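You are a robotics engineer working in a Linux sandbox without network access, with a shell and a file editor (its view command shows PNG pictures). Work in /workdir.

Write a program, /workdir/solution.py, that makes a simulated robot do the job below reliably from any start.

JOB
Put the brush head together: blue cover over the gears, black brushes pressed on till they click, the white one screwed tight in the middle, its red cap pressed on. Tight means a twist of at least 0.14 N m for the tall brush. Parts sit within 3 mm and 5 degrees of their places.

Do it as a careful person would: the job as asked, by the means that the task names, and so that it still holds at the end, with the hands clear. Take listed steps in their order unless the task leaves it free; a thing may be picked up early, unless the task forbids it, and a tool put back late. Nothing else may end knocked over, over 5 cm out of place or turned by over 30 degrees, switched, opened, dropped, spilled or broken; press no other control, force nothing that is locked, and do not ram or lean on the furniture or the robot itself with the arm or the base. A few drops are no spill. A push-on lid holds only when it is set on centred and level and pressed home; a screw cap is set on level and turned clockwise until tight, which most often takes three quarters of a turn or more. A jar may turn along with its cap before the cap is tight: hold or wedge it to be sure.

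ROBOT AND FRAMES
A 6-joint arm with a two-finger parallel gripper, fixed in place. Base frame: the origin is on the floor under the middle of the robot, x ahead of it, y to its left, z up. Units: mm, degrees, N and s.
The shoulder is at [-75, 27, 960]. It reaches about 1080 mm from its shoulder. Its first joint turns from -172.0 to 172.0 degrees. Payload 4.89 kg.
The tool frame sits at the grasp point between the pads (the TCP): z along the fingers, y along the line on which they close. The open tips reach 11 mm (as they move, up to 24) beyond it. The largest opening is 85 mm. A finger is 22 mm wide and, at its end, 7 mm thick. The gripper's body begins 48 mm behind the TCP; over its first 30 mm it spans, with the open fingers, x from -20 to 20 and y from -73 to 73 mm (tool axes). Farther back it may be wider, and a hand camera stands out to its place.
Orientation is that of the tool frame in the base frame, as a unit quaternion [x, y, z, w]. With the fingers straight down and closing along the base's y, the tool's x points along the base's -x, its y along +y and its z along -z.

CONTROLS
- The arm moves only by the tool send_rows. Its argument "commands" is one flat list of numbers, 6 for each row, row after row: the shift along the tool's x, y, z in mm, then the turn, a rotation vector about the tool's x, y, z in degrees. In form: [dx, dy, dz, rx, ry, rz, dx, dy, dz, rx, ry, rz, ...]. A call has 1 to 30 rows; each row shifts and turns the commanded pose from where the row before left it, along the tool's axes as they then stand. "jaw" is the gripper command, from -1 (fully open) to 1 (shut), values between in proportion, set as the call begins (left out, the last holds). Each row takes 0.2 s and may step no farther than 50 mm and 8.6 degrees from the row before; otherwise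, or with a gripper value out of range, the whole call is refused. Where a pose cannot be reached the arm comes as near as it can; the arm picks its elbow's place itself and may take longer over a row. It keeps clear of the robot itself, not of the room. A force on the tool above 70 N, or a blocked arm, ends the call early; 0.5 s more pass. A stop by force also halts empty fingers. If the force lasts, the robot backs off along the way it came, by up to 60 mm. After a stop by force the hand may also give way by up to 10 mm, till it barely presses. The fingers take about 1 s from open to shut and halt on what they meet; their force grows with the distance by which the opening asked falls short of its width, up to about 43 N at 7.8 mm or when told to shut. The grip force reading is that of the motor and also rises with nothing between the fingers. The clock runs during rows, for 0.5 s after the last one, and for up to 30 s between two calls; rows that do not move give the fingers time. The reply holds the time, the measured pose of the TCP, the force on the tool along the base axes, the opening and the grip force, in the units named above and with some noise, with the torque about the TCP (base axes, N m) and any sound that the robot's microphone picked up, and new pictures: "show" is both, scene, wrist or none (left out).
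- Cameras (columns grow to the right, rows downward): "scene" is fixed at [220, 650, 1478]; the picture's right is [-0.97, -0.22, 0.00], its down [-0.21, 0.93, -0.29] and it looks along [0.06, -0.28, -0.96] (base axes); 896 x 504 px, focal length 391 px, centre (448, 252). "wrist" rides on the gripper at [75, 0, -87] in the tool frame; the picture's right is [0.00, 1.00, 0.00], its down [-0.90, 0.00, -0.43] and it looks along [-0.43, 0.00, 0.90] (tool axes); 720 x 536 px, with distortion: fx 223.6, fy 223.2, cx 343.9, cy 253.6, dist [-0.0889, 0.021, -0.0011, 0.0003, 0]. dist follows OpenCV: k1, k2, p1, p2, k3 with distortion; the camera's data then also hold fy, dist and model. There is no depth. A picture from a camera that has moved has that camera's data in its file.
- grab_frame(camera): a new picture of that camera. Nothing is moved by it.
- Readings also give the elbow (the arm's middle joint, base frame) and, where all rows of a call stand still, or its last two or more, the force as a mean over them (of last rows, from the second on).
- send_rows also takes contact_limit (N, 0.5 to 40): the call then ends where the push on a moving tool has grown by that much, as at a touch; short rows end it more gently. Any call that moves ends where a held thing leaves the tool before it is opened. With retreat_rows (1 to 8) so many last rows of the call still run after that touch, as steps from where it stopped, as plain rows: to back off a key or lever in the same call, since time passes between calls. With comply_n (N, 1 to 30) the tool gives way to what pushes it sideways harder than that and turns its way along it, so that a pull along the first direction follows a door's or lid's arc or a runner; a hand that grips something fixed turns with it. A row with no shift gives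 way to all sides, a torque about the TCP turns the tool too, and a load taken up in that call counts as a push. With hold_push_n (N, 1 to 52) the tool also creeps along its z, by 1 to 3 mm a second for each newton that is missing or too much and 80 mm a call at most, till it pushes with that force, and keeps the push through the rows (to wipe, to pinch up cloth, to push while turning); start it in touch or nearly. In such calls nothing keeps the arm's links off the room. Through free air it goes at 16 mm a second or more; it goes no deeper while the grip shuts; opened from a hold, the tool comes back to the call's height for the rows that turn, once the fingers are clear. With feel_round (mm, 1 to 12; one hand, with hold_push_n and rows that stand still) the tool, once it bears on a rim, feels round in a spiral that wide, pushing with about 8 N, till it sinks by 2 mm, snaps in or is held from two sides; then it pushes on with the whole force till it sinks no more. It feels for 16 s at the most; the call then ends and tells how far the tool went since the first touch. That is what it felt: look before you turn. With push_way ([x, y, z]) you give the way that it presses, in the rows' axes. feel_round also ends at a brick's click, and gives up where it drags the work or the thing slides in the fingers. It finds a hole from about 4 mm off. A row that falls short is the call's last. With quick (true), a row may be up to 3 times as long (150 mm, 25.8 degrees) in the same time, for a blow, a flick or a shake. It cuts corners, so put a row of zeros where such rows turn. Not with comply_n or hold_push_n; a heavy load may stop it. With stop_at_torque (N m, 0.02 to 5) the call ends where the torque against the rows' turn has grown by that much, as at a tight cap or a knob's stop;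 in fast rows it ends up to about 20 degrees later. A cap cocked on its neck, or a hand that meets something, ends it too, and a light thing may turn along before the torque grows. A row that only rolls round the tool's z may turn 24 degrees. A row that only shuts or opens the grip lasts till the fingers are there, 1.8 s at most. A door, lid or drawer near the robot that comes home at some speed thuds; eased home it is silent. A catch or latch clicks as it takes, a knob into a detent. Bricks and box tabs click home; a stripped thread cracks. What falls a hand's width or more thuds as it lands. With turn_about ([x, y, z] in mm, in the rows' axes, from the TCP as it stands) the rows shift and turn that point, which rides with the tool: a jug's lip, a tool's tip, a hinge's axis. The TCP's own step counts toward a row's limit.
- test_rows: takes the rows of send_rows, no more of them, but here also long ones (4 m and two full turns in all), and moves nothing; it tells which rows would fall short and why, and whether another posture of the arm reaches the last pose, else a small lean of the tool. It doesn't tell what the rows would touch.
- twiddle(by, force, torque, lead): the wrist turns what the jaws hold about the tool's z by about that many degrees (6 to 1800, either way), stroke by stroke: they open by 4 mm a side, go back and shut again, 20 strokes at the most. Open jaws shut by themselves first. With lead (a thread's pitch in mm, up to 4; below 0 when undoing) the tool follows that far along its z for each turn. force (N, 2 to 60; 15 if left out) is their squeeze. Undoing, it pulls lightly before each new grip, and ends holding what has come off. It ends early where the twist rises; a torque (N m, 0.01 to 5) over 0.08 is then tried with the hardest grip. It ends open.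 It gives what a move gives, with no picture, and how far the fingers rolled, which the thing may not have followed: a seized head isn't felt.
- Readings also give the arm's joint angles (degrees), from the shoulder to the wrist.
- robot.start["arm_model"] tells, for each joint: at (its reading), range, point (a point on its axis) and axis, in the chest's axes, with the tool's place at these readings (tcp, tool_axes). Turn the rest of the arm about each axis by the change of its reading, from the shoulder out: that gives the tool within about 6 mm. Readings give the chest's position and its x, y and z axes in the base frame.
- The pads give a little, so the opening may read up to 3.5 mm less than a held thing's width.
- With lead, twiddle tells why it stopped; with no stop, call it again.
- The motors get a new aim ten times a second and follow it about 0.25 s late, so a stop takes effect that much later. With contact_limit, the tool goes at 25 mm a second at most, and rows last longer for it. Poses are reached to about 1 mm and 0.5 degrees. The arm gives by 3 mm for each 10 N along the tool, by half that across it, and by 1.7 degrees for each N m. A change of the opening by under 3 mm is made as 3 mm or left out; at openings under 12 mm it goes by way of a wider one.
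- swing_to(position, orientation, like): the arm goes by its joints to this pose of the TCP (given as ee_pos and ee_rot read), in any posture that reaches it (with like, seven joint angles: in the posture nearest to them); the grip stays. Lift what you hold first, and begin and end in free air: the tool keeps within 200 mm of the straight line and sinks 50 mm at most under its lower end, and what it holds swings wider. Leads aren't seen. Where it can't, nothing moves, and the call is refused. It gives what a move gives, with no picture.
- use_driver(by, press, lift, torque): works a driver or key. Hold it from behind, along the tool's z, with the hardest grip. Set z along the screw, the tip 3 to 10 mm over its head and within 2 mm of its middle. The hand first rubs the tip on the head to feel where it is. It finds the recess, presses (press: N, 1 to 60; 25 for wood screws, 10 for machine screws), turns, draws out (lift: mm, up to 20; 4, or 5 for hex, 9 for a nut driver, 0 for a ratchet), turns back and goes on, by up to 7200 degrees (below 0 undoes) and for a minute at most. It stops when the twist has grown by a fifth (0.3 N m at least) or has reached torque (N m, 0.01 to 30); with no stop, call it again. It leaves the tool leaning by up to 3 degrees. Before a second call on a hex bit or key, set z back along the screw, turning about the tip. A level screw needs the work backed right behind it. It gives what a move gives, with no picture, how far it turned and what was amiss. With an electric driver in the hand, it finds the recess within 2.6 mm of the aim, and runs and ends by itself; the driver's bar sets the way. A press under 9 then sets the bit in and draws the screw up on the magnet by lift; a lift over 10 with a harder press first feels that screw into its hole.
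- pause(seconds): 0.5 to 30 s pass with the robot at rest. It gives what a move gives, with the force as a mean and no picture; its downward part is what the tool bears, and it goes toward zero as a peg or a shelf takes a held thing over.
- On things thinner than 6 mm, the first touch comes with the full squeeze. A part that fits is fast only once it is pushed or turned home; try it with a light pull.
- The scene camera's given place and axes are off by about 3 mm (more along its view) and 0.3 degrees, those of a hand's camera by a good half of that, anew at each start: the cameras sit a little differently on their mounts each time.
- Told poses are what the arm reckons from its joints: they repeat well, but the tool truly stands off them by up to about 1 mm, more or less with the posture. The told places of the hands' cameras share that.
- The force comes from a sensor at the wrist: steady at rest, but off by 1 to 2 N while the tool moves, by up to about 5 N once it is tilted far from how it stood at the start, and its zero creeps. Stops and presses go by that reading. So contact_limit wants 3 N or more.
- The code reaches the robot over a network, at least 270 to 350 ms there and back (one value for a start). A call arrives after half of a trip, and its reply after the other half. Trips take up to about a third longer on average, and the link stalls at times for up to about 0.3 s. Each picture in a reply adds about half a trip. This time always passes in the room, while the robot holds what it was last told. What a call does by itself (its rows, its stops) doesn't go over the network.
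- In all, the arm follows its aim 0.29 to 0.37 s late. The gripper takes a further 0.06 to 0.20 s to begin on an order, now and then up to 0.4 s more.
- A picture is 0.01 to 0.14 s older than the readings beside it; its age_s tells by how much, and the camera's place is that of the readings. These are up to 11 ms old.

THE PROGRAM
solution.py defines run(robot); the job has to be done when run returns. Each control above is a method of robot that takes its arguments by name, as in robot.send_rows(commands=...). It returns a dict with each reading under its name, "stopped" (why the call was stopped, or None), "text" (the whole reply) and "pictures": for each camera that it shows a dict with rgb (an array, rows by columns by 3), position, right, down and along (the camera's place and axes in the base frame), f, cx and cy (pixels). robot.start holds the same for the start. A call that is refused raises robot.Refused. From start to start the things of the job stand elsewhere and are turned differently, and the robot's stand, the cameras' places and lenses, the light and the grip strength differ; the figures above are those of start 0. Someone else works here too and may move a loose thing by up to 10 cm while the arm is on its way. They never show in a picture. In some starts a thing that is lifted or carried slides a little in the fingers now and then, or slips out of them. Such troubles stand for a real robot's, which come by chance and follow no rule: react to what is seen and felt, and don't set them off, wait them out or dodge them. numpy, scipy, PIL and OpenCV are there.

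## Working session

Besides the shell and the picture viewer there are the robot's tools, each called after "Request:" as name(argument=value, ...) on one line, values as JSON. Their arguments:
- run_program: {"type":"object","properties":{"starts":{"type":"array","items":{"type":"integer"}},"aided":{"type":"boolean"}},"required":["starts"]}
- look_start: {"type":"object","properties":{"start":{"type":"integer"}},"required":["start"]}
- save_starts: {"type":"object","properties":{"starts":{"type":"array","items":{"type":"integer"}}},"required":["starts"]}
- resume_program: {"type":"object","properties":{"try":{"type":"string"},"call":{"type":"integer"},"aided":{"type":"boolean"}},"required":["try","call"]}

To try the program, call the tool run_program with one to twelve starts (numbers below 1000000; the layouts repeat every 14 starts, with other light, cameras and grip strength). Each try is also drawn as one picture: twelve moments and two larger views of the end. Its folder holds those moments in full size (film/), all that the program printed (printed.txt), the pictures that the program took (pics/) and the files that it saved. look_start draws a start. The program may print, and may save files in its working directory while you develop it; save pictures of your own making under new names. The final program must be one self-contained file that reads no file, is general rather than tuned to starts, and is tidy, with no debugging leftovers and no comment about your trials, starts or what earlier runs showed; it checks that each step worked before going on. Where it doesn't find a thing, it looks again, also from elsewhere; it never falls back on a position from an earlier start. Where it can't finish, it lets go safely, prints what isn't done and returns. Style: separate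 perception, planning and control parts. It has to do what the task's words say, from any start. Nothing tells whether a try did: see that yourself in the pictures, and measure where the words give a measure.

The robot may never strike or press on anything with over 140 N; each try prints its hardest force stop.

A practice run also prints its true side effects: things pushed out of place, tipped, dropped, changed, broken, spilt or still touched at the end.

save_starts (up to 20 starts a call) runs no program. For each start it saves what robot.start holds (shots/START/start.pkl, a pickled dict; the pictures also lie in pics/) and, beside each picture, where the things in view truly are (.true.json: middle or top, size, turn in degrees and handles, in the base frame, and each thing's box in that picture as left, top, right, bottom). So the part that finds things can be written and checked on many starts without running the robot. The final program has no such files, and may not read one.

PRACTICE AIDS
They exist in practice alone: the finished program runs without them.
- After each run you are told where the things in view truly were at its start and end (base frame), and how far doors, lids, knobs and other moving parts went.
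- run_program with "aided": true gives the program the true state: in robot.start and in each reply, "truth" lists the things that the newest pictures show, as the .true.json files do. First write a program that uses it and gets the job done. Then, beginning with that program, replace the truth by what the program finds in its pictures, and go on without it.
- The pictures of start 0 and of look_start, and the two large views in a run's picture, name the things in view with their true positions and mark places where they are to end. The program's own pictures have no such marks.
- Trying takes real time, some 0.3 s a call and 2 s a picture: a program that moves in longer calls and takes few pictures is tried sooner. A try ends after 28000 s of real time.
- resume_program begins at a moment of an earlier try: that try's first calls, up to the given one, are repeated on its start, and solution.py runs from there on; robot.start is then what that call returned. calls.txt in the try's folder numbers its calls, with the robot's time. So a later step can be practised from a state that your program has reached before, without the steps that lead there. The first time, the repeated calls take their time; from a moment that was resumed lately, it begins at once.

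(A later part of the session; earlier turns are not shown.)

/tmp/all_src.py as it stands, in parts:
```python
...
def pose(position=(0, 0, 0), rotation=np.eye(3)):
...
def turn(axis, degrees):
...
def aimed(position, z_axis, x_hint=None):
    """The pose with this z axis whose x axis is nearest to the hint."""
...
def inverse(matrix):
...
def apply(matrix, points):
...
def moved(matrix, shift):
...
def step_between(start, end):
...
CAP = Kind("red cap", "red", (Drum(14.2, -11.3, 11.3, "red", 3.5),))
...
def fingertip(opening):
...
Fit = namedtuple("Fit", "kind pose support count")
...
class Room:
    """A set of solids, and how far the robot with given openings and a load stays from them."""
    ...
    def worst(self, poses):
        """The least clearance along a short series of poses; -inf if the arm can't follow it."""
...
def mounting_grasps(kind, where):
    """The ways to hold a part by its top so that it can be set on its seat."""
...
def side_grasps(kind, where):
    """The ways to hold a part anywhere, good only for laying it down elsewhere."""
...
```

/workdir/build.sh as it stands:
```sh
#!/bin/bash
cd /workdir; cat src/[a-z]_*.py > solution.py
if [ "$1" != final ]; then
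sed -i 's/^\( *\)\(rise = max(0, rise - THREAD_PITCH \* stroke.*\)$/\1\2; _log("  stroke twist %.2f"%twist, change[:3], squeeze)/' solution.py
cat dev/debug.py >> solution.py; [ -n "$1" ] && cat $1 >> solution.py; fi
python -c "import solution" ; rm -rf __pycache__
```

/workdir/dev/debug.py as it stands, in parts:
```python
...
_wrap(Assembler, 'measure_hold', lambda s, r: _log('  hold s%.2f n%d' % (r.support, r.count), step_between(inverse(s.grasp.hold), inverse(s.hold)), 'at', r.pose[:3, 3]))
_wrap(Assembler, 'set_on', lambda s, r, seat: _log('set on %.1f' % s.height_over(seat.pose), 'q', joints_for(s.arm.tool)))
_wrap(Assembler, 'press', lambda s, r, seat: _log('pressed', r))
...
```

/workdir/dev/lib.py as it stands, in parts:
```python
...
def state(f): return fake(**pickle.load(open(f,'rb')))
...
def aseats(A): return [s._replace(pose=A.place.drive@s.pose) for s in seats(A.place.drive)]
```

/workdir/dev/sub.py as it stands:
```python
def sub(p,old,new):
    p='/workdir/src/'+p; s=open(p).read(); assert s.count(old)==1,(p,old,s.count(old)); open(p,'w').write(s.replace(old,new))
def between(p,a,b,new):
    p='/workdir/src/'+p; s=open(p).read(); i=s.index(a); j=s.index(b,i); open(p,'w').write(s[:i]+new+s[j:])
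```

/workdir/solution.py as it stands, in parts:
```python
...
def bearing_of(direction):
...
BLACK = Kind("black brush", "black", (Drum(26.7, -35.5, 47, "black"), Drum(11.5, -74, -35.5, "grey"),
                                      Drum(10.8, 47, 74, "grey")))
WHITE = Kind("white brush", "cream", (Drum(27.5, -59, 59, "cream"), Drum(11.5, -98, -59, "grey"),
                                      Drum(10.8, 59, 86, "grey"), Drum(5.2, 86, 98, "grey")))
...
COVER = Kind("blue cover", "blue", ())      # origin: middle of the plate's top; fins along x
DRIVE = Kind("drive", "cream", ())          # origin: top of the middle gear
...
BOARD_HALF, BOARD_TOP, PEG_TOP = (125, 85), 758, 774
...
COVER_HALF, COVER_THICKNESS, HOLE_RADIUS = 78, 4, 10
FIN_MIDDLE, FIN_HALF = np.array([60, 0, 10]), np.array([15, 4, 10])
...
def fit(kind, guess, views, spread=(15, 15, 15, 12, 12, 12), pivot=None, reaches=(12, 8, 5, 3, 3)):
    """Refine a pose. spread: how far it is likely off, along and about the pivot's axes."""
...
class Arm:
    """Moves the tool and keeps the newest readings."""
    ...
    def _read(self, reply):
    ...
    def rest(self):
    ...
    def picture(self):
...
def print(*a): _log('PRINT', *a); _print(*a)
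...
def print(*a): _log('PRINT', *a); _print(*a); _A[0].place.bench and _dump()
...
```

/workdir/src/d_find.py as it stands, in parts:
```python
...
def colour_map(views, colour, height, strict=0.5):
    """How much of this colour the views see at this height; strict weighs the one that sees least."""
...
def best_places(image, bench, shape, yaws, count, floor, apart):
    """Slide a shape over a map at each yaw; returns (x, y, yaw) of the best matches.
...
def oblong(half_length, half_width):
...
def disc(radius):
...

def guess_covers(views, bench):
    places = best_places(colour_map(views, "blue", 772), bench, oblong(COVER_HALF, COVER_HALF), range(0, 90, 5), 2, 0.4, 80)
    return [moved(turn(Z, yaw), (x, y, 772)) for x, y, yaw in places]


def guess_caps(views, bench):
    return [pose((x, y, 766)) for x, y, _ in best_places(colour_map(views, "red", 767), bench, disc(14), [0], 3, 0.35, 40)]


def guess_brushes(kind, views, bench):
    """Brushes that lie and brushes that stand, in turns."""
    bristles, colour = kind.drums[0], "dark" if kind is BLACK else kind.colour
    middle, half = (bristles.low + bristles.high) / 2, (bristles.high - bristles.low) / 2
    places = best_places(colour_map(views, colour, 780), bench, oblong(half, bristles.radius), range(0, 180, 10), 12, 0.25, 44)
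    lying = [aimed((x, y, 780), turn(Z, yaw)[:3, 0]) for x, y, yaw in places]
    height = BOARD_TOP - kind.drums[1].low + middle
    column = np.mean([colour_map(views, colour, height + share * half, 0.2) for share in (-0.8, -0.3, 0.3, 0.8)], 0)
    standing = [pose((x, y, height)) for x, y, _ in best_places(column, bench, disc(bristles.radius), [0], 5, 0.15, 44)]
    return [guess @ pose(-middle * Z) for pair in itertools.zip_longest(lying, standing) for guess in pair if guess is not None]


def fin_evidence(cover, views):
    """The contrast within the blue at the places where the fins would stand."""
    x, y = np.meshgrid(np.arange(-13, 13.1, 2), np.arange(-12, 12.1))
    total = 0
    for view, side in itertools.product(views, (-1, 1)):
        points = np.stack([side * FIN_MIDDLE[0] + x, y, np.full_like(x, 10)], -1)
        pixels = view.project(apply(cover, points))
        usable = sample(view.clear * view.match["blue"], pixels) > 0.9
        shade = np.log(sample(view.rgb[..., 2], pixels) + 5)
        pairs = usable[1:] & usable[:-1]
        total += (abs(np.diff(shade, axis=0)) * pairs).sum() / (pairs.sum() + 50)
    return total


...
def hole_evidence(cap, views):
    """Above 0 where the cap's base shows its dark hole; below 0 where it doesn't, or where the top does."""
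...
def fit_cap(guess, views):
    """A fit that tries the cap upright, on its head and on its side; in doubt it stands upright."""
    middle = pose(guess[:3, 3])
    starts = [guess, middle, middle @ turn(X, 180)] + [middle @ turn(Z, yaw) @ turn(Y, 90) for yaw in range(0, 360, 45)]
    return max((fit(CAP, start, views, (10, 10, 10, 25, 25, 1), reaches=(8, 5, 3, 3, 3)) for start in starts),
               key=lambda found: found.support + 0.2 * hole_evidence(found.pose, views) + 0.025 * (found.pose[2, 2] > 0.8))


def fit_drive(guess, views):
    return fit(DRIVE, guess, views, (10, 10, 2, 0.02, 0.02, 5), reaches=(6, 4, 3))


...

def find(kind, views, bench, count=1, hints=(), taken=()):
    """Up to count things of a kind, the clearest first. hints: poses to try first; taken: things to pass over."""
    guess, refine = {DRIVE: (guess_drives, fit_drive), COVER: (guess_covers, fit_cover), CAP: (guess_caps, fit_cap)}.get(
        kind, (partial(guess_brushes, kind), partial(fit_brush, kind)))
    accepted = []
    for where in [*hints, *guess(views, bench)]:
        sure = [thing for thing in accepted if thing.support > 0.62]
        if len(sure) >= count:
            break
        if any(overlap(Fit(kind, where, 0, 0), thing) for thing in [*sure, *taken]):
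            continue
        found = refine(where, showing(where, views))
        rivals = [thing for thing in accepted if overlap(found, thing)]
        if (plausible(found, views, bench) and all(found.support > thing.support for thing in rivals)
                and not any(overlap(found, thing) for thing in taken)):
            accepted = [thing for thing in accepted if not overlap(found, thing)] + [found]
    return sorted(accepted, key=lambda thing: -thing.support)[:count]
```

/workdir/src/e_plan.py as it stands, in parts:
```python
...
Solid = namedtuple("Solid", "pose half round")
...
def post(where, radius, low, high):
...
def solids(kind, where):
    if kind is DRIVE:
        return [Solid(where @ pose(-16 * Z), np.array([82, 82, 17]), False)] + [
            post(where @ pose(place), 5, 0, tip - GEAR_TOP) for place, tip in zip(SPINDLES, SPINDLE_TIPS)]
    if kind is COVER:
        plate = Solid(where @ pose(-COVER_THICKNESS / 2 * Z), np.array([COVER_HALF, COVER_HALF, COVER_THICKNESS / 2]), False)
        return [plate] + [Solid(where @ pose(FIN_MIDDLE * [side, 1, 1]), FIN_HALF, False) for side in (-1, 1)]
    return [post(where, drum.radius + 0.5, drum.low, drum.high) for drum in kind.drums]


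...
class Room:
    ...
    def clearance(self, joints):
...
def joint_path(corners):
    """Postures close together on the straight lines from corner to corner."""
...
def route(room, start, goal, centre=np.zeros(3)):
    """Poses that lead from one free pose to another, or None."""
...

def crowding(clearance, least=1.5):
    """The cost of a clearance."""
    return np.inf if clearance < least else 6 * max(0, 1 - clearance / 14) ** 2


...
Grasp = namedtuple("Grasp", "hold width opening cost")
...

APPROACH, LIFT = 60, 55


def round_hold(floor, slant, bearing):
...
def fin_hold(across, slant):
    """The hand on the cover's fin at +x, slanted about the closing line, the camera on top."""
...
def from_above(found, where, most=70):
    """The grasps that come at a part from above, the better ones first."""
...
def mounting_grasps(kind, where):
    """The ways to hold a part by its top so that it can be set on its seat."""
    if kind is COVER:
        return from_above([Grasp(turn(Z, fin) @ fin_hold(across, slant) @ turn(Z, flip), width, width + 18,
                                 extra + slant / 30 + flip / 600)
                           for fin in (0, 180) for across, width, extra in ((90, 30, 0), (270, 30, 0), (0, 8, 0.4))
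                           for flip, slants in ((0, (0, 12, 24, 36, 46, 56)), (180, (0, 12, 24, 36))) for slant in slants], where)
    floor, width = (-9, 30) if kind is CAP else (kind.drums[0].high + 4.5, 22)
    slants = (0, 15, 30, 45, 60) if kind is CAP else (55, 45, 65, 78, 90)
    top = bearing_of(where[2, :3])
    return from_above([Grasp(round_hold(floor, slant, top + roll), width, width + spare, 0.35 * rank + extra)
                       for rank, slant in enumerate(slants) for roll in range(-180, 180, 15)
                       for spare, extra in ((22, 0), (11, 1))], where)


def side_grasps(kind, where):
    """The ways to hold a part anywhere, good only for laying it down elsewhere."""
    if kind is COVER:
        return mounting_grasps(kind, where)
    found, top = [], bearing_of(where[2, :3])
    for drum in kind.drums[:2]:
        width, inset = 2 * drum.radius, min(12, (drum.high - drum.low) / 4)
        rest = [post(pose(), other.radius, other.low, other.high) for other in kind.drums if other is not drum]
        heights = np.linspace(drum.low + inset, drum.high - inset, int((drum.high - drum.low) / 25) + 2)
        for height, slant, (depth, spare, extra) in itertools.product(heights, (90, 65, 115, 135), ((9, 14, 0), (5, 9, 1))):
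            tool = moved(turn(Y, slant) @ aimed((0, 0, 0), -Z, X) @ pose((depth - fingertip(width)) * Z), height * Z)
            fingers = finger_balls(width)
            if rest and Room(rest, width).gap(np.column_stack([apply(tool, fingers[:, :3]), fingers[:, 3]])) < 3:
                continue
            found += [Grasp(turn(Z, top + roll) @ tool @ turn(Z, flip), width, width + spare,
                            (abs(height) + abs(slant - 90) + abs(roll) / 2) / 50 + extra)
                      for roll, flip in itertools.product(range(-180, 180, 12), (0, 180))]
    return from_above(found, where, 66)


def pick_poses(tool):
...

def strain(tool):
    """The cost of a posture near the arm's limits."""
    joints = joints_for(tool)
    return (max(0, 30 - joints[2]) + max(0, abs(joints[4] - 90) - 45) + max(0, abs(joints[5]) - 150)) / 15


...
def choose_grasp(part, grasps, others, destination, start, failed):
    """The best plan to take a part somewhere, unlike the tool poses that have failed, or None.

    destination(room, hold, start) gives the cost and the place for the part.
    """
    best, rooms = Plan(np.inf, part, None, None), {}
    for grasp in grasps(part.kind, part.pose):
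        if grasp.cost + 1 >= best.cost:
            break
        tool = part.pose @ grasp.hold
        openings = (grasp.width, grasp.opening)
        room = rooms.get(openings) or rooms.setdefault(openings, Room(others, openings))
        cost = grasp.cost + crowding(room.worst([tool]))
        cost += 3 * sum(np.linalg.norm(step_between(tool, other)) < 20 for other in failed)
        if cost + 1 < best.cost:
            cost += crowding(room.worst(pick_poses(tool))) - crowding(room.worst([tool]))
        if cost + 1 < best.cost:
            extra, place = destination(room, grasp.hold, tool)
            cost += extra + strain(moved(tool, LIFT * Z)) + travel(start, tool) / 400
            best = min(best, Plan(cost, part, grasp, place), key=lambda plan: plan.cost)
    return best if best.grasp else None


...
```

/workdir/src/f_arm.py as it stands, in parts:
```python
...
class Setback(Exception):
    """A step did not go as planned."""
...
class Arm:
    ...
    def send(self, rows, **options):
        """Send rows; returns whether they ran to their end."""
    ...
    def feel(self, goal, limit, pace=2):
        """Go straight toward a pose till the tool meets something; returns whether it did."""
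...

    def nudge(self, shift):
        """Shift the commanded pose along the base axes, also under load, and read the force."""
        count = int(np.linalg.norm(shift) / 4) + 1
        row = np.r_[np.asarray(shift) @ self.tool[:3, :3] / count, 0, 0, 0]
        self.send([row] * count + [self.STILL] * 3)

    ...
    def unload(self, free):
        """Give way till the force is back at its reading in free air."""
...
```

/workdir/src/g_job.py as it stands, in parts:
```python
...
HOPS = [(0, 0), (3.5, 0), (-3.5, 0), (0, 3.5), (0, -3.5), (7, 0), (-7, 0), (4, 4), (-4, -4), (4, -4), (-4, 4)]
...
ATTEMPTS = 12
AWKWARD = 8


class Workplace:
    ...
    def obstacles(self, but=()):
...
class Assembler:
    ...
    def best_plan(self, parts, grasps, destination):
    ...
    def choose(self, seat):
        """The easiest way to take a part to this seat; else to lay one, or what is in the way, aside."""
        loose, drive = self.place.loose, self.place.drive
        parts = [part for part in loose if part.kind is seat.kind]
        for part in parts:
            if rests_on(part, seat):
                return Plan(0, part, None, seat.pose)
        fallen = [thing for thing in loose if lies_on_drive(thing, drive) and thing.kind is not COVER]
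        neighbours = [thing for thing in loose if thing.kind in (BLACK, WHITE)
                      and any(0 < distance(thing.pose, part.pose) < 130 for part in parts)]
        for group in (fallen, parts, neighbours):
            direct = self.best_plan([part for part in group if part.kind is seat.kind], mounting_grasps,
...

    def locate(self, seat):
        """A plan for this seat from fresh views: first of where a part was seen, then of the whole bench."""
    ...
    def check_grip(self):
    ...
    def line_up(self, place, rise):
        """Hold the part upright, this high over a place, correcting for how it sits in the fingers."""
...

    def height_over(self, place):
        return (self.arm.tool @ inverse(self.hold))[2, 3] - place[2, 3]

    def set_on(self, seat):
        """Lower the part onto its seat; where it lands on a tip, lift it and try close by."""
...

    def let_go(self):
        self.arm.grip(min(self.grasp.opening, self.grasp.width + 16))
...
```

View /tmp/a.png

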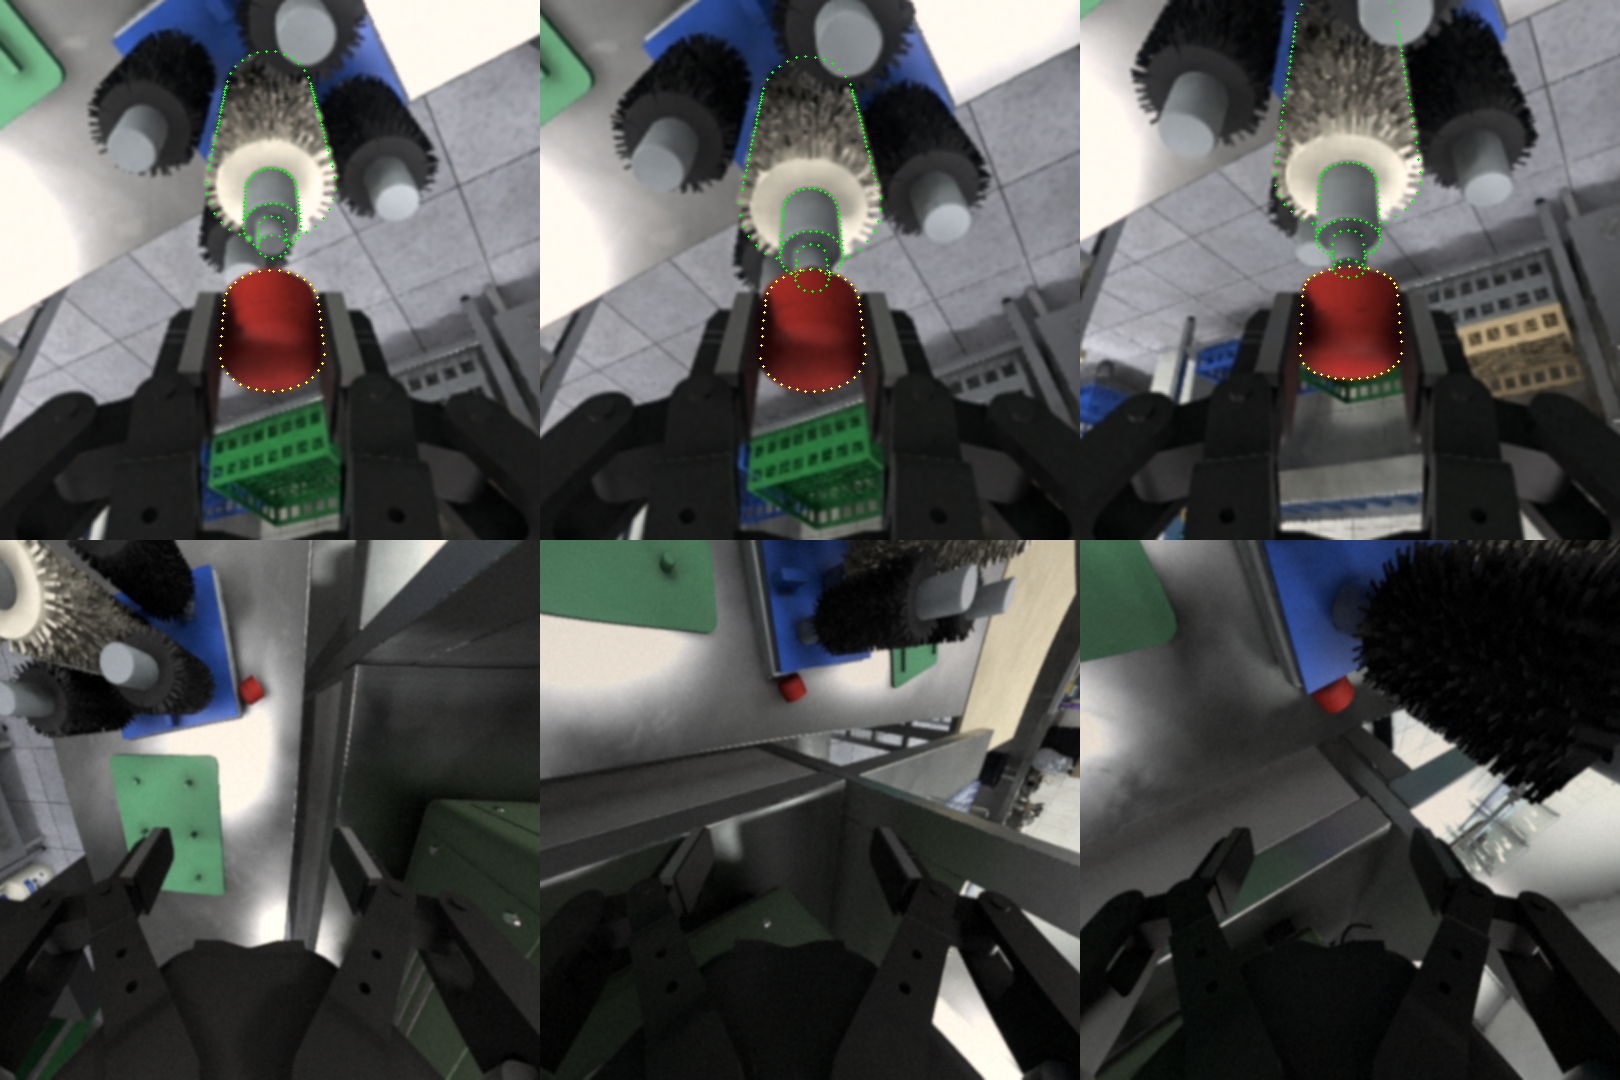

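```bash
cd /workdir && sed -n 445,466p runs/022_start42/calls.txt | cut -c1-150; cat src/[a-z]_*.py > solution.py; cat >> solution.py <<'E'

def run(robot):
    np.set_printoptions(precision=1, suppress=True)
    arm = Arm(robot); print(arm.tool[:3, 3], arm.force)
    down = (-Z @ arm.tool[:3, :3]).tolist()
    r = robot.send_rows(commands=[0.0] * 6 * 3, hold_push_n=8, feel_round=5, push_way=down)
    print(r['text']); arm._read(r); print(arm.tool[:3, 3], arm.force, arm.opening)
    arm.rest(); print(arm.tool[:3, 3], arm.force, arm.opening)
    arm.picture()
E
```

```text
445 1080.0 s send_rows
446 1080.4 s grab_frame
447 1082.3 s send_rows
448 1085.2 s send_rows
449 1087.0 s send_rows
450 1087.5 s grab_frame
451 1089.4 s send_rows
452 1092.3 s send_rows
453 1094.1 s send_rows
454 1094.5 s grab_frame
455 1096.3 s send_rows
456 1098.8 s send_rows
457 1100.4 s send_rows
458 1100.8 s grab_frame
459 1102.7 s send_rows
460 1105.0 s send_rows
461 1106.7 s send_rows
462 1107.1 s grab_frame
463 1109.0 s send_rows
464 1111.6 s send_rows
465 1113.5 s send_rows
466 1113.8 s grab_frame
```

Request:
resume_program(try="022_start42", call=456, aided=true)

```text
start 42: the program ran to its end; ended at 1110 s after 3 calls; force stops 0; side effects: bh cap is still touched; picture: runs/023_start42/film.png
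truly, at the start (base frame, mm): brush drive middle [372.0, 692.0, 786.0], turned -179.0 degrees; gear cover middle [450.0, 956.0, 775.0], turned 77.0 degrees; short brush middle [583.0, 684.0, 777.0], turned -1.0 degrees; short brush middle [381.0, 441.0, 785.0], turned -152.0 degrees; short brush middle [331.0, 528.0, 777.0], turned -125.0 degrees; short brush middle [606.0, 353.0, 777.0], turned -106.0 degrees; tall brush middle [337.0, 356.0, 782.0], turned 129.0 degrees; bumper cap middle [495.0, 600.0, 767.0], turned -113.0 degrees; brush head brush board middle [470.0, 465.0, 762.0], turned -90.0 degrees
truly, at the end (base frame, mm): brush drive middle [372.0, 692.0, 786.0], turned -179.0 degrees; gear cover middle [372.0, 693.0, 795.0], turned 91.0 degrees; short brush middle [330.0, 648.0, 864.0], turned -158.0 degrees; short brush middle [328.0, 734.0, 864.0], turned -75.0 degrees; short brush middle [416.0, 650.0, 864.0], turned -107.0 degrees; short brush middle [414.0, 736.0, 864.0], turned -164.0 degrees; tall brush middle [372.0, 692.0, 888.0], turned -82.0 degrees; bumper cap middle [371.0, 693.0, 989.0], turned -95.0 degrees; brush head brush board middle [470.0, 465.0, 762.0], turned -90.0 degrees; brush head cover board middle [532.0, 920.0, 758.0], turned -91.0 degrees
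truly, parts that move: cutlery burnisher lid turns from 0 (shut) to 83 (open) degrees: -0 at the start, -0 to -0 on the way, -0 at the end; table spoon drawer slides from 0 (shut) to 361 (open) mm: 0 at the start, 0 to 0 on the way, 0 at the end
[ 369.4  695.2 1014.4] [ 0.7 -0.1  1. ]
clock: 1107.7
ee_pos: [374.1, 691.2, 1004.7]
ee_rot: [0.957, -0.269, -0.102, -0.03]
force: [1.0, 0.5, 3.2]
mean force: [1.16, -0.16, 7.21]
wrist_torque: [-0.01, 0.18, 0.01]
opening: 29.6
grip_force: 19.5
joint angles: [51.5, 36.8, 0.0, 61.5, 96.9, 77.9, -97.3]
elbow: [213.0, 203.1, 1300.1]
joints allow a turn about the tool's z of: [270.0, -70.0]
the tool went since the first touch: [4.8, -3.9, -9.3]
chest position: [0.1, 0.0, 960.1]
chest axes: [[1.0, 0.0, 0.0], [0.0, 1.0, 0.0001], [0.0, -0.0001, 1.0]]
stopped in row 3: it sank and bears again, or is held from two sides; the commanded pose is now the measured one
[ 374.1  691.2 1004.7] [ 1.2 -0.2  7.2] 29.6
[ 374.1  691.2 1004.7] [1.1 0.5 3.1] 29.6
```

```bash
cd /workdir && cat > /tmp/e1.py <<'E'
exec(open('/workdir/dev/sub.py').read())
between('g_job.py','    def set_on(self, seat):','    def let_go(self):','''    def lower(self, seat):
        """Lower the held part till it rests; returns whether it has slid onto its seat."""
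        arm, free = self.arm, self.arm.force
        for limit in (5, 7, 9):
            if not arm.feel(moved(arm.tool, -(self.height_over(seat) + 8) * Z), limit):
                self.check_grip()
                raise Setback("its seat is not where it was")
            if not seat.slack < self.height_over(seat) < seat.mouth - 4:
                break
            arm.unload(free)
        if seat.kind is CAP and seat.slack < self.height_over(seat):
            arm.feel_round()
        self.check_grip()
        seated = self.height_over(seat) < seat.slack
        arm.unload(free)
        return seated

    def set_on(self, seat):
        """Lower the part onto its seat; where it lands on a tip, lift it and try close by."""
        arm = self.arm
        self.line_up(seat.pose, seat.entry)
        ahead = aimed((0, 0, 0), Z, arm.tool[:3, 0] - arm.tool[:3, 2])
        if arm.feel(moved(seat.pose, (seat.mouth + 10) * Z) @ self.hold, 10, pace=5):
            raise Setback("something is in the way over its seat")
        for hop in HOPS:
            self.line_up(moved(seat.pose, apply(ahead, (*hop, 0))), seat.mouth + 10)
            if self.lower(seat):
                return
        raise Setback("it does not slide onto its seat")

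''')
sub('g_job.py','''    def height_over(self, place):
        return (self.arm.tool @ inverse(self.hold))[2, 3] - place[2, 3]''','''    def height_over(self, seat):
        return (self.arm.tool @ inverse(self.hold))[2, 3] - seat.pose[2, 3]''')
sub('f_arm.py','''    def nudge(self, shift):''','''    def feel_round(self):
        """Bear down lightly and search in a small spiral for a place where the tool sinks."""
        self.send([self.STILL] * 3, hold_push_n=8, feel_round=5, push_way=(-Z @ self.tool[:3, :3]).tolist())

    def nudge(self, shift):''')
E
python /tmp/e1.py; sed -i 's/s.height_over(seat.pose)/s.height_over(seat)/' dev/debug.py; echo "_wrap(Arm, 'feel_round', lambda s, r: _log('  felt round', s.tool[:3, 3], s.force))" >> dev/debug.py
cat > /tmp/e6.py <<'E'
exec(open('/workdir/dev/lib.py').read())
import time
A=state('/workdir/runs/022_start49/state0537.pkl'); P=A.place; print(P.bench)
cap=Fit(CAP,aimed((603.7,574,764.5),(-83,-55,0)),1,1); P.loose=[cap]; seat=aseats(A)[-1]
obs=P.obstacles(but=[cap])
for name,gs in (('mount',mounting_grasps(CAP,cap.pose)),('side',side_grasps(CAP,cap.pose))):
    R=[(Room(obs,(g.width,g.opening)).worst([cap.pose@g.hold]),g) for g in gs]; R.sort(key=lambda r:-r[0]); print(name,len(R))
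    for c,g in R[:4]:
        t=cap.pose@g.hold
        print('  %.1f'%c,t[:3,2]*100,t[:3,0]*100,g.opening,[(i,round(Room([o],(g.width,g.opening)).worst([t]),1)) for i,o in enumerate(obs) if Room([o],(g.width,g.opening)).worst([t])<3])
# any pose at all with shut fingers near the cap
best=[]
room=Room(obs,0)
for slant,b,roll in itertools.product((0,10,20,30,40,50,60),range(0,360,15),range(0,360,30)):
    t=turn(Z,b)@turn(Y,slant)@aimed((0,0,0),-Z,X)@turn(Z,roll); t=moved(t,np.array([606,600,764])-apply(t,(0,0,fingertip(0)-6)))
    best.append((room.worst([t]),slant,b,roll))
print(sorted(best)[::-1][:8])
E
python /tmp/e6.py
```

```text
Bench(front=287.0, back=669.0, end=-80.0)
mount 50
  -9.9 [  7.9  78.7 -61.2] [91.7 18.4 35.4] 41 [(0, np.float64(-9.9)), (1, np.float64(0.1)), (13, np.float64(-5.4)), (19, np.float64(-3.1)), (25, np.float64(-5.8))]
  -12.7 [  7.9  78.7 -61.2] [91.7 18.4 35.4] 52 [(0, np.float64(-12.7)), (1, np.float64(0.1)), (13, np.float64(-5.3)), (19, np.float64(-3.3)), (25, np.float64(-8.0))]
  -15.2 [  0.3  90.1 -43.3] [96.1 11.7 25. ] 41 [(0, np.float64(-15.2)), (1, np.float64(-12.2)), (6, np.float64(-3.1)), (7, np.float64(-12.2)), (9, np.float64(1.8)), (13, np.float64(-3.7)), (19, np.float64(-1.9))]
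  -17.4 [ 31.3  80.7 -50. ] [86.6 -2.6 50. ] 52 [(0, np.float64(-12.9)), (6, np.float64(-4.7)), (7, np.float64(-17.4)), (10, np.float64(-6.2)), (13, np.float64(-5.3)), (19, np.float64(-5.3)), (25, np.float64(-16.6)), (26, np.float64(-2.9))]
side 336
  0.7 [-11.5  17.3 -97.8] [-83.4 -55.2  -0. ] 37.4 [(2, np.float64(0.7)), (13, np.float64(1.2))]
  -0.1 [-11.5  17.3 -97.8] [-83.4 -55.2  -0. ] 42.4 [(0, np.float64(1.6)), (2, np.float64(0.8)), (13, np.float64(-0.1)), (25, np.float64(2.7))]
  -5.5 [  5.8  67.8 -73.3] [89.3 29.4 34.2] 37.4 [(0, np.float64(-5.5)), (1, np.float64(-3.1)), (13, np.float64(1.2)), (25, np.float64(-5.2))]
  -5.5 [  5.8  67.8 -73.3] [-89.3 -29.4 -34.2] 37.4 [(0, np.float64(-5.5)), (13, np.float64(1.2)), (25, np.float64(-5.2))]
[(np.float64(4.358141571295846), 30, 300, 180), (np.float64(2.670185953850364), 50, 285, 60), (np.float64(2.5168278960060917), 10, 60, 330), (np.float64(2.5168278960060917), 10, 60, 150), (np.float64(0.6072650279808318), 50, 285, 30), (np.float64(0.6072650279807483), 50, 285, 210), (np.float64(0.5700482743955604), 20, 285, 60), (np.float64(0.43788761004059573), 40, 285, 180)]
```

```bash
cd /workdir && cat > /tmp/e1.py <<'E'
exec(open('/workdir/dev/sub.py').read())
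between('e_plan.py','        cost = grasp.cost + crowding(room.worst([tool]))\n','            extra, place = destination','''        cost = grasp.cost + 3 * sum(np.linalg.norm(step_between(tool, other)) < 20 for other in failed)
        if cost + 1 + picking_cost(room.worst([tool])) >= best.cost:
            continue
        cost += picking_cost(room.worst(pick_poses(tool)))
        if cost + 1 < best.cost:
''')
sub('e_plan.py','''def strain(tool):''','''def picking_cost(clearance):
    """A pick with next to no clearance is a last resort."""
    return crowding(clearance, -1) + CRAMPED * (clearance < 1.5)


def strain(tool):''')
sub('e_plan.py','def crowding(clearance, least=1.5):\n    """The cost of a clearance."""','def crowding(clearance, least):\n    """The cost of a clearance."""')
sub('e_plan.py','APPROACH, LIFT = 60, 55\n','APPROACH, LIFT = 60, 55\nAWKWARD, CRAMPED = 8, 30     # costs from which on a plan counts as such\n')
sub('g_job.py','AWKWARD = 8\n','')
between('g_job.py','        for group in (fallen, parts, neighbours):','    def locate(self, seat):','''        cramped = []
        for group in (fallen, parts, neighbours):
            plan = self.best_plan([part for part in group if part.kind is seat.kind], mounting_grasps,
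                                  lambda part: partial(choose_place, seat))
            if not plan or plan.cost >= AWKWARD:
                aside = self.best_plan(group, side_grasps,
                                       lambda part: partial(choose_spot, part.kind, self.place.bench))
                if aside and (not plan or aside.cost + 3 < plan.cost):
                    plan = aside._replace(aside=True)
            if plan and plan.cost < CRAMPED:
                return plan
            cramped.append(plan)
        return next(filter(None, cramped), None)

''')
E
python /tmp/e1.py; cat > /tmp/e6.py <<'E'
exec(open('/workdir/dev/lib.py').read())
import time
A=state('/workdir/runs/022_start49/state0537.pkl'); P=A.place
cap=Fit(CAP,aimed((603.7,574,764.5),(-83,-55,0)),1,1); P.loose=[cap]; seat=aseats(A)[-1]
t=time.time(); p=A.choose(seat); print(time.time()-t, p and (p.cost,p.aside,p.place[:3,3]))
A.arm.opening=p.grasp.opening; w=route(P.room(),A.arm.tool,pick_poses(cap.pose@p.grasp.hold)[0]); print(w and len(w))
E
python /tmp/e6.py; awk 'length>120{print FILENAME": "FNR": "$0}' src/*.py
```

```text
0.5925133228302002 (np.float64(37.82193187465883), True, array([377. , 530. , 764.2]))
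26
src/d_find.py: 108:     places = best_places(colour_map(views, "blue", 772), bench, oblong(COVER_HALF, COVER_HALF), range(0, 90, 5), 2, 0.4, 80)
src/d_find.py: 113:     return [pose((x, y, 766)) for x, y, _ in best_places(colour_map(views, "red", 767), bench, disc(14), [0], 3, 0.35, 40)]
src/d_find.py: 120:     places = best_places(colour_map(views, colour, 780), bench, oblong(half, bristles.radius), range(0, 180, 10), 12, 0.25, 44)
src/d_find.py: 125:     return [guess @ pose(-middle * Z) for pair in itertools.zip_longest(lying, standing) for guess in pair if guess is not None]
src/d_find.py: 144:     return fit(COVER, max((plate, plate @ turn(Z, 90)), key=lambda where: fin_evidence(where, views)), views, reaches=(3, 3))
src/d_find.py: 184:                key=lambda found: found.support + 0.2 * hole_evidence(found.pose, views) + 0.025 * (found.pose[2, 2] > 0.8))
src/d_find.py: 230:     guess, refine = {DRIVE: (guess_drives, fit_drive), COVER: (guess_covers, fit_cover), CAP: (guess_caps, fit_cap)}.get(
src/e_plan.py: 96:         plate = Solid(where @ pose(-COVER_THICKNESS / 2 * Z), np.array([COVER_HALF, COVER_HALF, COVER_THICKNESS / 2]), False)
src/e_plan.py: 154:     return np.vstack([corners[0], *(np.linspace(a, b, count + 1)[1:] for a, b, count in zip(corners, corners[1:], counts))])
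src/e_plan.py: 172:         yield joint_path([first, *(between + spread * random.normal((0, -14, 0, 0, 0, 0), (5, 7, 12, 25, 20, 10), (2, 6))), last])
src/e_plan.py: 183:         if any(joints is None for joints in way) or np.any((way < low) | (way > high)) or abs(np.diff(way, axis=0)).max() > 25:
src/e_plan.py: 254:     found = [grasp._replace(cost=grasp.cost + max(0, lean - 40) / 25) for grasp, lean in zip(found, leans) if lean < most]
src/e_plan.py: 264:                            for flip, slants in ((0, (0, 12, 24, 36, 46, 56)), (180, (0, 12, 24, 36))) for slant in slants], where)
src/e_plan.py: 282:         for height, slant, (depth, spare, extra) in itertools.product(heights, (90, 65, 115, 135), ((9, 14, 0), (5, 9, 1))):
```

```bash
cd /workdir && cat > /tmp/e1.py <<'E'
exec(open('/workdir/dev/sub.py').read())
between('d_find.py','def guess_covers(','def fin_evidence(','''def guess_covers(views, bench):
    blue = colour_map(views, "blue", 772)
    places = best_places(blue, bench, oblong(COVER_HALF, COVER_HALF), range(0, 90, 5), 2, 0.4, 80)
    return [moved(turn(Z, yaw), (x, y, 772)) for x, y, yaw in places]


def guess_caps(views, bench):
    places = best_places(colour_map(views, "red", 767), bench, disc(14), [0], 3, 0.35, 40)
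    return [pose((x, y, 766)) for x, y, _ in places]


def guess_brushes(kind, views, bench):
    """Brushes that lie and brushes that stand, in turns."""
    bristles, colour = kind.drums[0], "dark" if kind is BLACK else kind.colour
    middle, half = (bristles.low + bristles.high) / 2, (bristles.high - bristles.low) / 2
    layer = colour_map(views, colour, 780)
    places = best_places(layer, bench, oblong(half, bristles.radius), range(0, 180, 10), 12, 0.25, 44)
    lying = [aimed((x, y, 780), turn(Z, yaw)[:3, 0]) for x, y, yaw in places]
    height = BOARD_TOP - kind.drums[1].low + middle
    column = np.mean([colour_map(views, colour, height + share * half, 0.2) for share in (-0.8, -0.3, 0.3, 0.8)], 0)
    places = best_places(column, bench, disc(bristles.radius), [0], 5, 0.15, 44)
    standing = [pose((x, y, height)) for x, y, _ in places]
    in_turns = itertools.chain(*itertools.zip_longest(lying, standing))
    return [guess @ pose(-middle * Z) for guess in in_turns if guess is not None]


''')
sub('d_find.py','''    return fit(COVER, max((plate, plate @ turn(Z, 90)), key=lambda where: fin_evidence(where, views)), views, reaches=(3, 3))
''','''    plate = max((plate, plate @ turn(Z, 90)), key=lambda where: fin_evidence(where, views))
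    return fit(COVER, plate, views, reaches=(3, 3))
''')
between('d_find.py','    middle = pose(guess[:3, 3])\n','def fit_drive(','''    def merit(found):
        return found.support + 0.2 * hole_evidence(found.pose, views) + 0.025 * (found.pose[2, 2] > 0.8)

    middle = pose(guess[:3, 3])
    starts = [guess, middle, middle @ turn(X, 180)] + [middle @ turn(Z, yaw) @ turn(Y, 90) for yaw in range(0, 360, 45)]
    return max((fit(CAP, start, views, (10, 10, 10, 25, 25, 1), reaches=(8, 5, 3, 3, 3)) for start in starts), key=merit)


''')
between('d_find.py','def find(kind, views','    accepted = []','''FINDERS = {DRIVE: (guess_drives, fit_drive), COVER: (guess_covers, fit_cover), CAP: (guess_caps, fit_cap),
           BLACK: (partial(guess_brushes, BLACK), partial(fit_brush, BLACK)),
           WHITE: (partial(guess_brushes, WHITE), partial(fit_brush, WHITE))}


def find(kind, views, bench, count=1, hints=(), taken=()):
    """Up to count things of a kind, the clearest first. hints: poses to try first; taken: things to pass over."""
    guess, refine = FINDERS[kind]
''')
sub('d_find.py','''    return max((fit(CAP, start, views, (10, 10, 10, 25, 25, 1), reaches=(8, 5, 3, 3, 3)) for start in starts), key=merit)
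''','''    fits = [fit(CAP, start, views, (10, 10, 10, 25, 25, 1), reaches=(8, 5, 3, 3, 3)) for start in starts]
    return max(fits, key=merit)
''')
between('e_plan.py','        plate = Solid(where @ pose(-COVER_THICKNESS','    return [post(where, drum.radius + 0.5','''        half = np.array([COVER_HALF, COVER_HALF, COVER_THICKNESS / 2])
        fins = [Solid(where @ pose(FIN_MIDDLE * [side, 1, 1]), FIN_HALF, False) for side in (-1, 1)]
        return [Solid(where @ pose(-half[2] * Z), half, False), *fins]
''')
sub('e_plan.py','''    return np.vstack([corners[0], *(np.linspace(a, b, count + 1)[1:] for a, b, count in zip(corners, corners[1:], counts))])
''','''    legs = [np.linspace(a, b, count + 1)[1:] for a, b, count in zip(corners, corners[1:], counts)]
    return np.vstack([corners[0], *legs])
''')
sub('e_plan.py','''        yield joint_path([first, *(between + spread * random.normal((0, -14, 0, 0, 0, 0), (5, 7, 12, 25, 20, 10), (2, 6))), last])
''','''        between += spread * random.normal((0, -14, 0, 0, 0, 0), (5, 7, 12, 25, 20, 10), (2, 6))
        yield joint_path([first, *between, last])
''')
sub('e_plan.py','''        if any(joints is None for joints in way) or np.any((way < low) | (way > high)) or abs(np.diff(way, axis=0)).max() > 25:
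            continue
''','''        if any(joints is None for joints in way):
            continue
        if np.any((way < low) | (way > high)) or abs(np.diff(way, axis=0)).max() > 25:
            continue
''')
sub('e_plan.py','''    found = [grasp._replace(cost=grasp.cost + max(0, lean - 40) / 25) for grasp, lean in zip(found, leans) if lean < most]
''','''    found = [grasp._replace(cost=grasp.cost + max(0, lean - 40) / 25)
             for grasp, lean in zip(found, leans) if lean < most]
''')
between('e_plan.py','        return from_above([Grasp(turn(Z, fin)','    floor, width =','''        sides = ((90, 30, 0), (270, 30, 0), (0, 8, 0.4))
        slants = [(0, slant) for slant in (0, 12, 24, 36, 46, 56)] + [(180, slant) for slant in (0, 12, 24, 36)]
        return from_above([Grasp(turn(Z, fin) @ fin_hold(across, slant) @ turn(Z, flip), width, width + 18,
                                 extra + slant / 30 + flip / 600)
                           for fin in (0, 180) for across, width, extra in sides for flip, slant in slants], where)
''')
sub('e_plan.py','''        for height, slant, (depth, spare, extra) in itertools.product(heights, (90, 65, 115, 135), ((9, 14, 0), (5, 9, 1))):
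''','''        for height, slant, (depth, spare, extra) in itertools.product(heights, (90, 65, 115, 135), bites):
''')
sub('e_plan.py','''    found, top = [], bearing_of(where[2, :3])
''','''    found, top, bites = [], bearing_of(where[2, :3]), ((9, 14, 0), (5, 9, 1))
''')
E
python /tmp/e1.py; awk 'length>120{print FILENAME": "FNR": "$0}' src/*.py; ./build.sh final; python -m pyflakes solution.py 2>&1 | head; python dev/simplan.py 1 2 3 2>&1 | tail -30 | cut -c1-200; ./build.sh
```

```text
python3.13: No module named pyflakes
1 blu c5.8 0s | bla c1.1 1s | bla c1.5 1s | bla c1.5 1s | bla c3.8 1s | whi c1.0 0s | stroke 120 | red c4.9 3s
2 blu c2.8 0s | bla c0.9 0s | bla c1.5 0s | bla c2.9 0s | bla-aside c2.2 4s | bla c1.0 0s | whi c5.0 0s | stroke 120 | red c5.0 2s
3 blu c3.6 0s | bla c1.1 0s | bla c1.2 0s | bla c2.9 0s | bla-aside c1.3 0s | bla c1.3 0s | whi c1.4 0s | stroke 120 | red c5.9 3s
```

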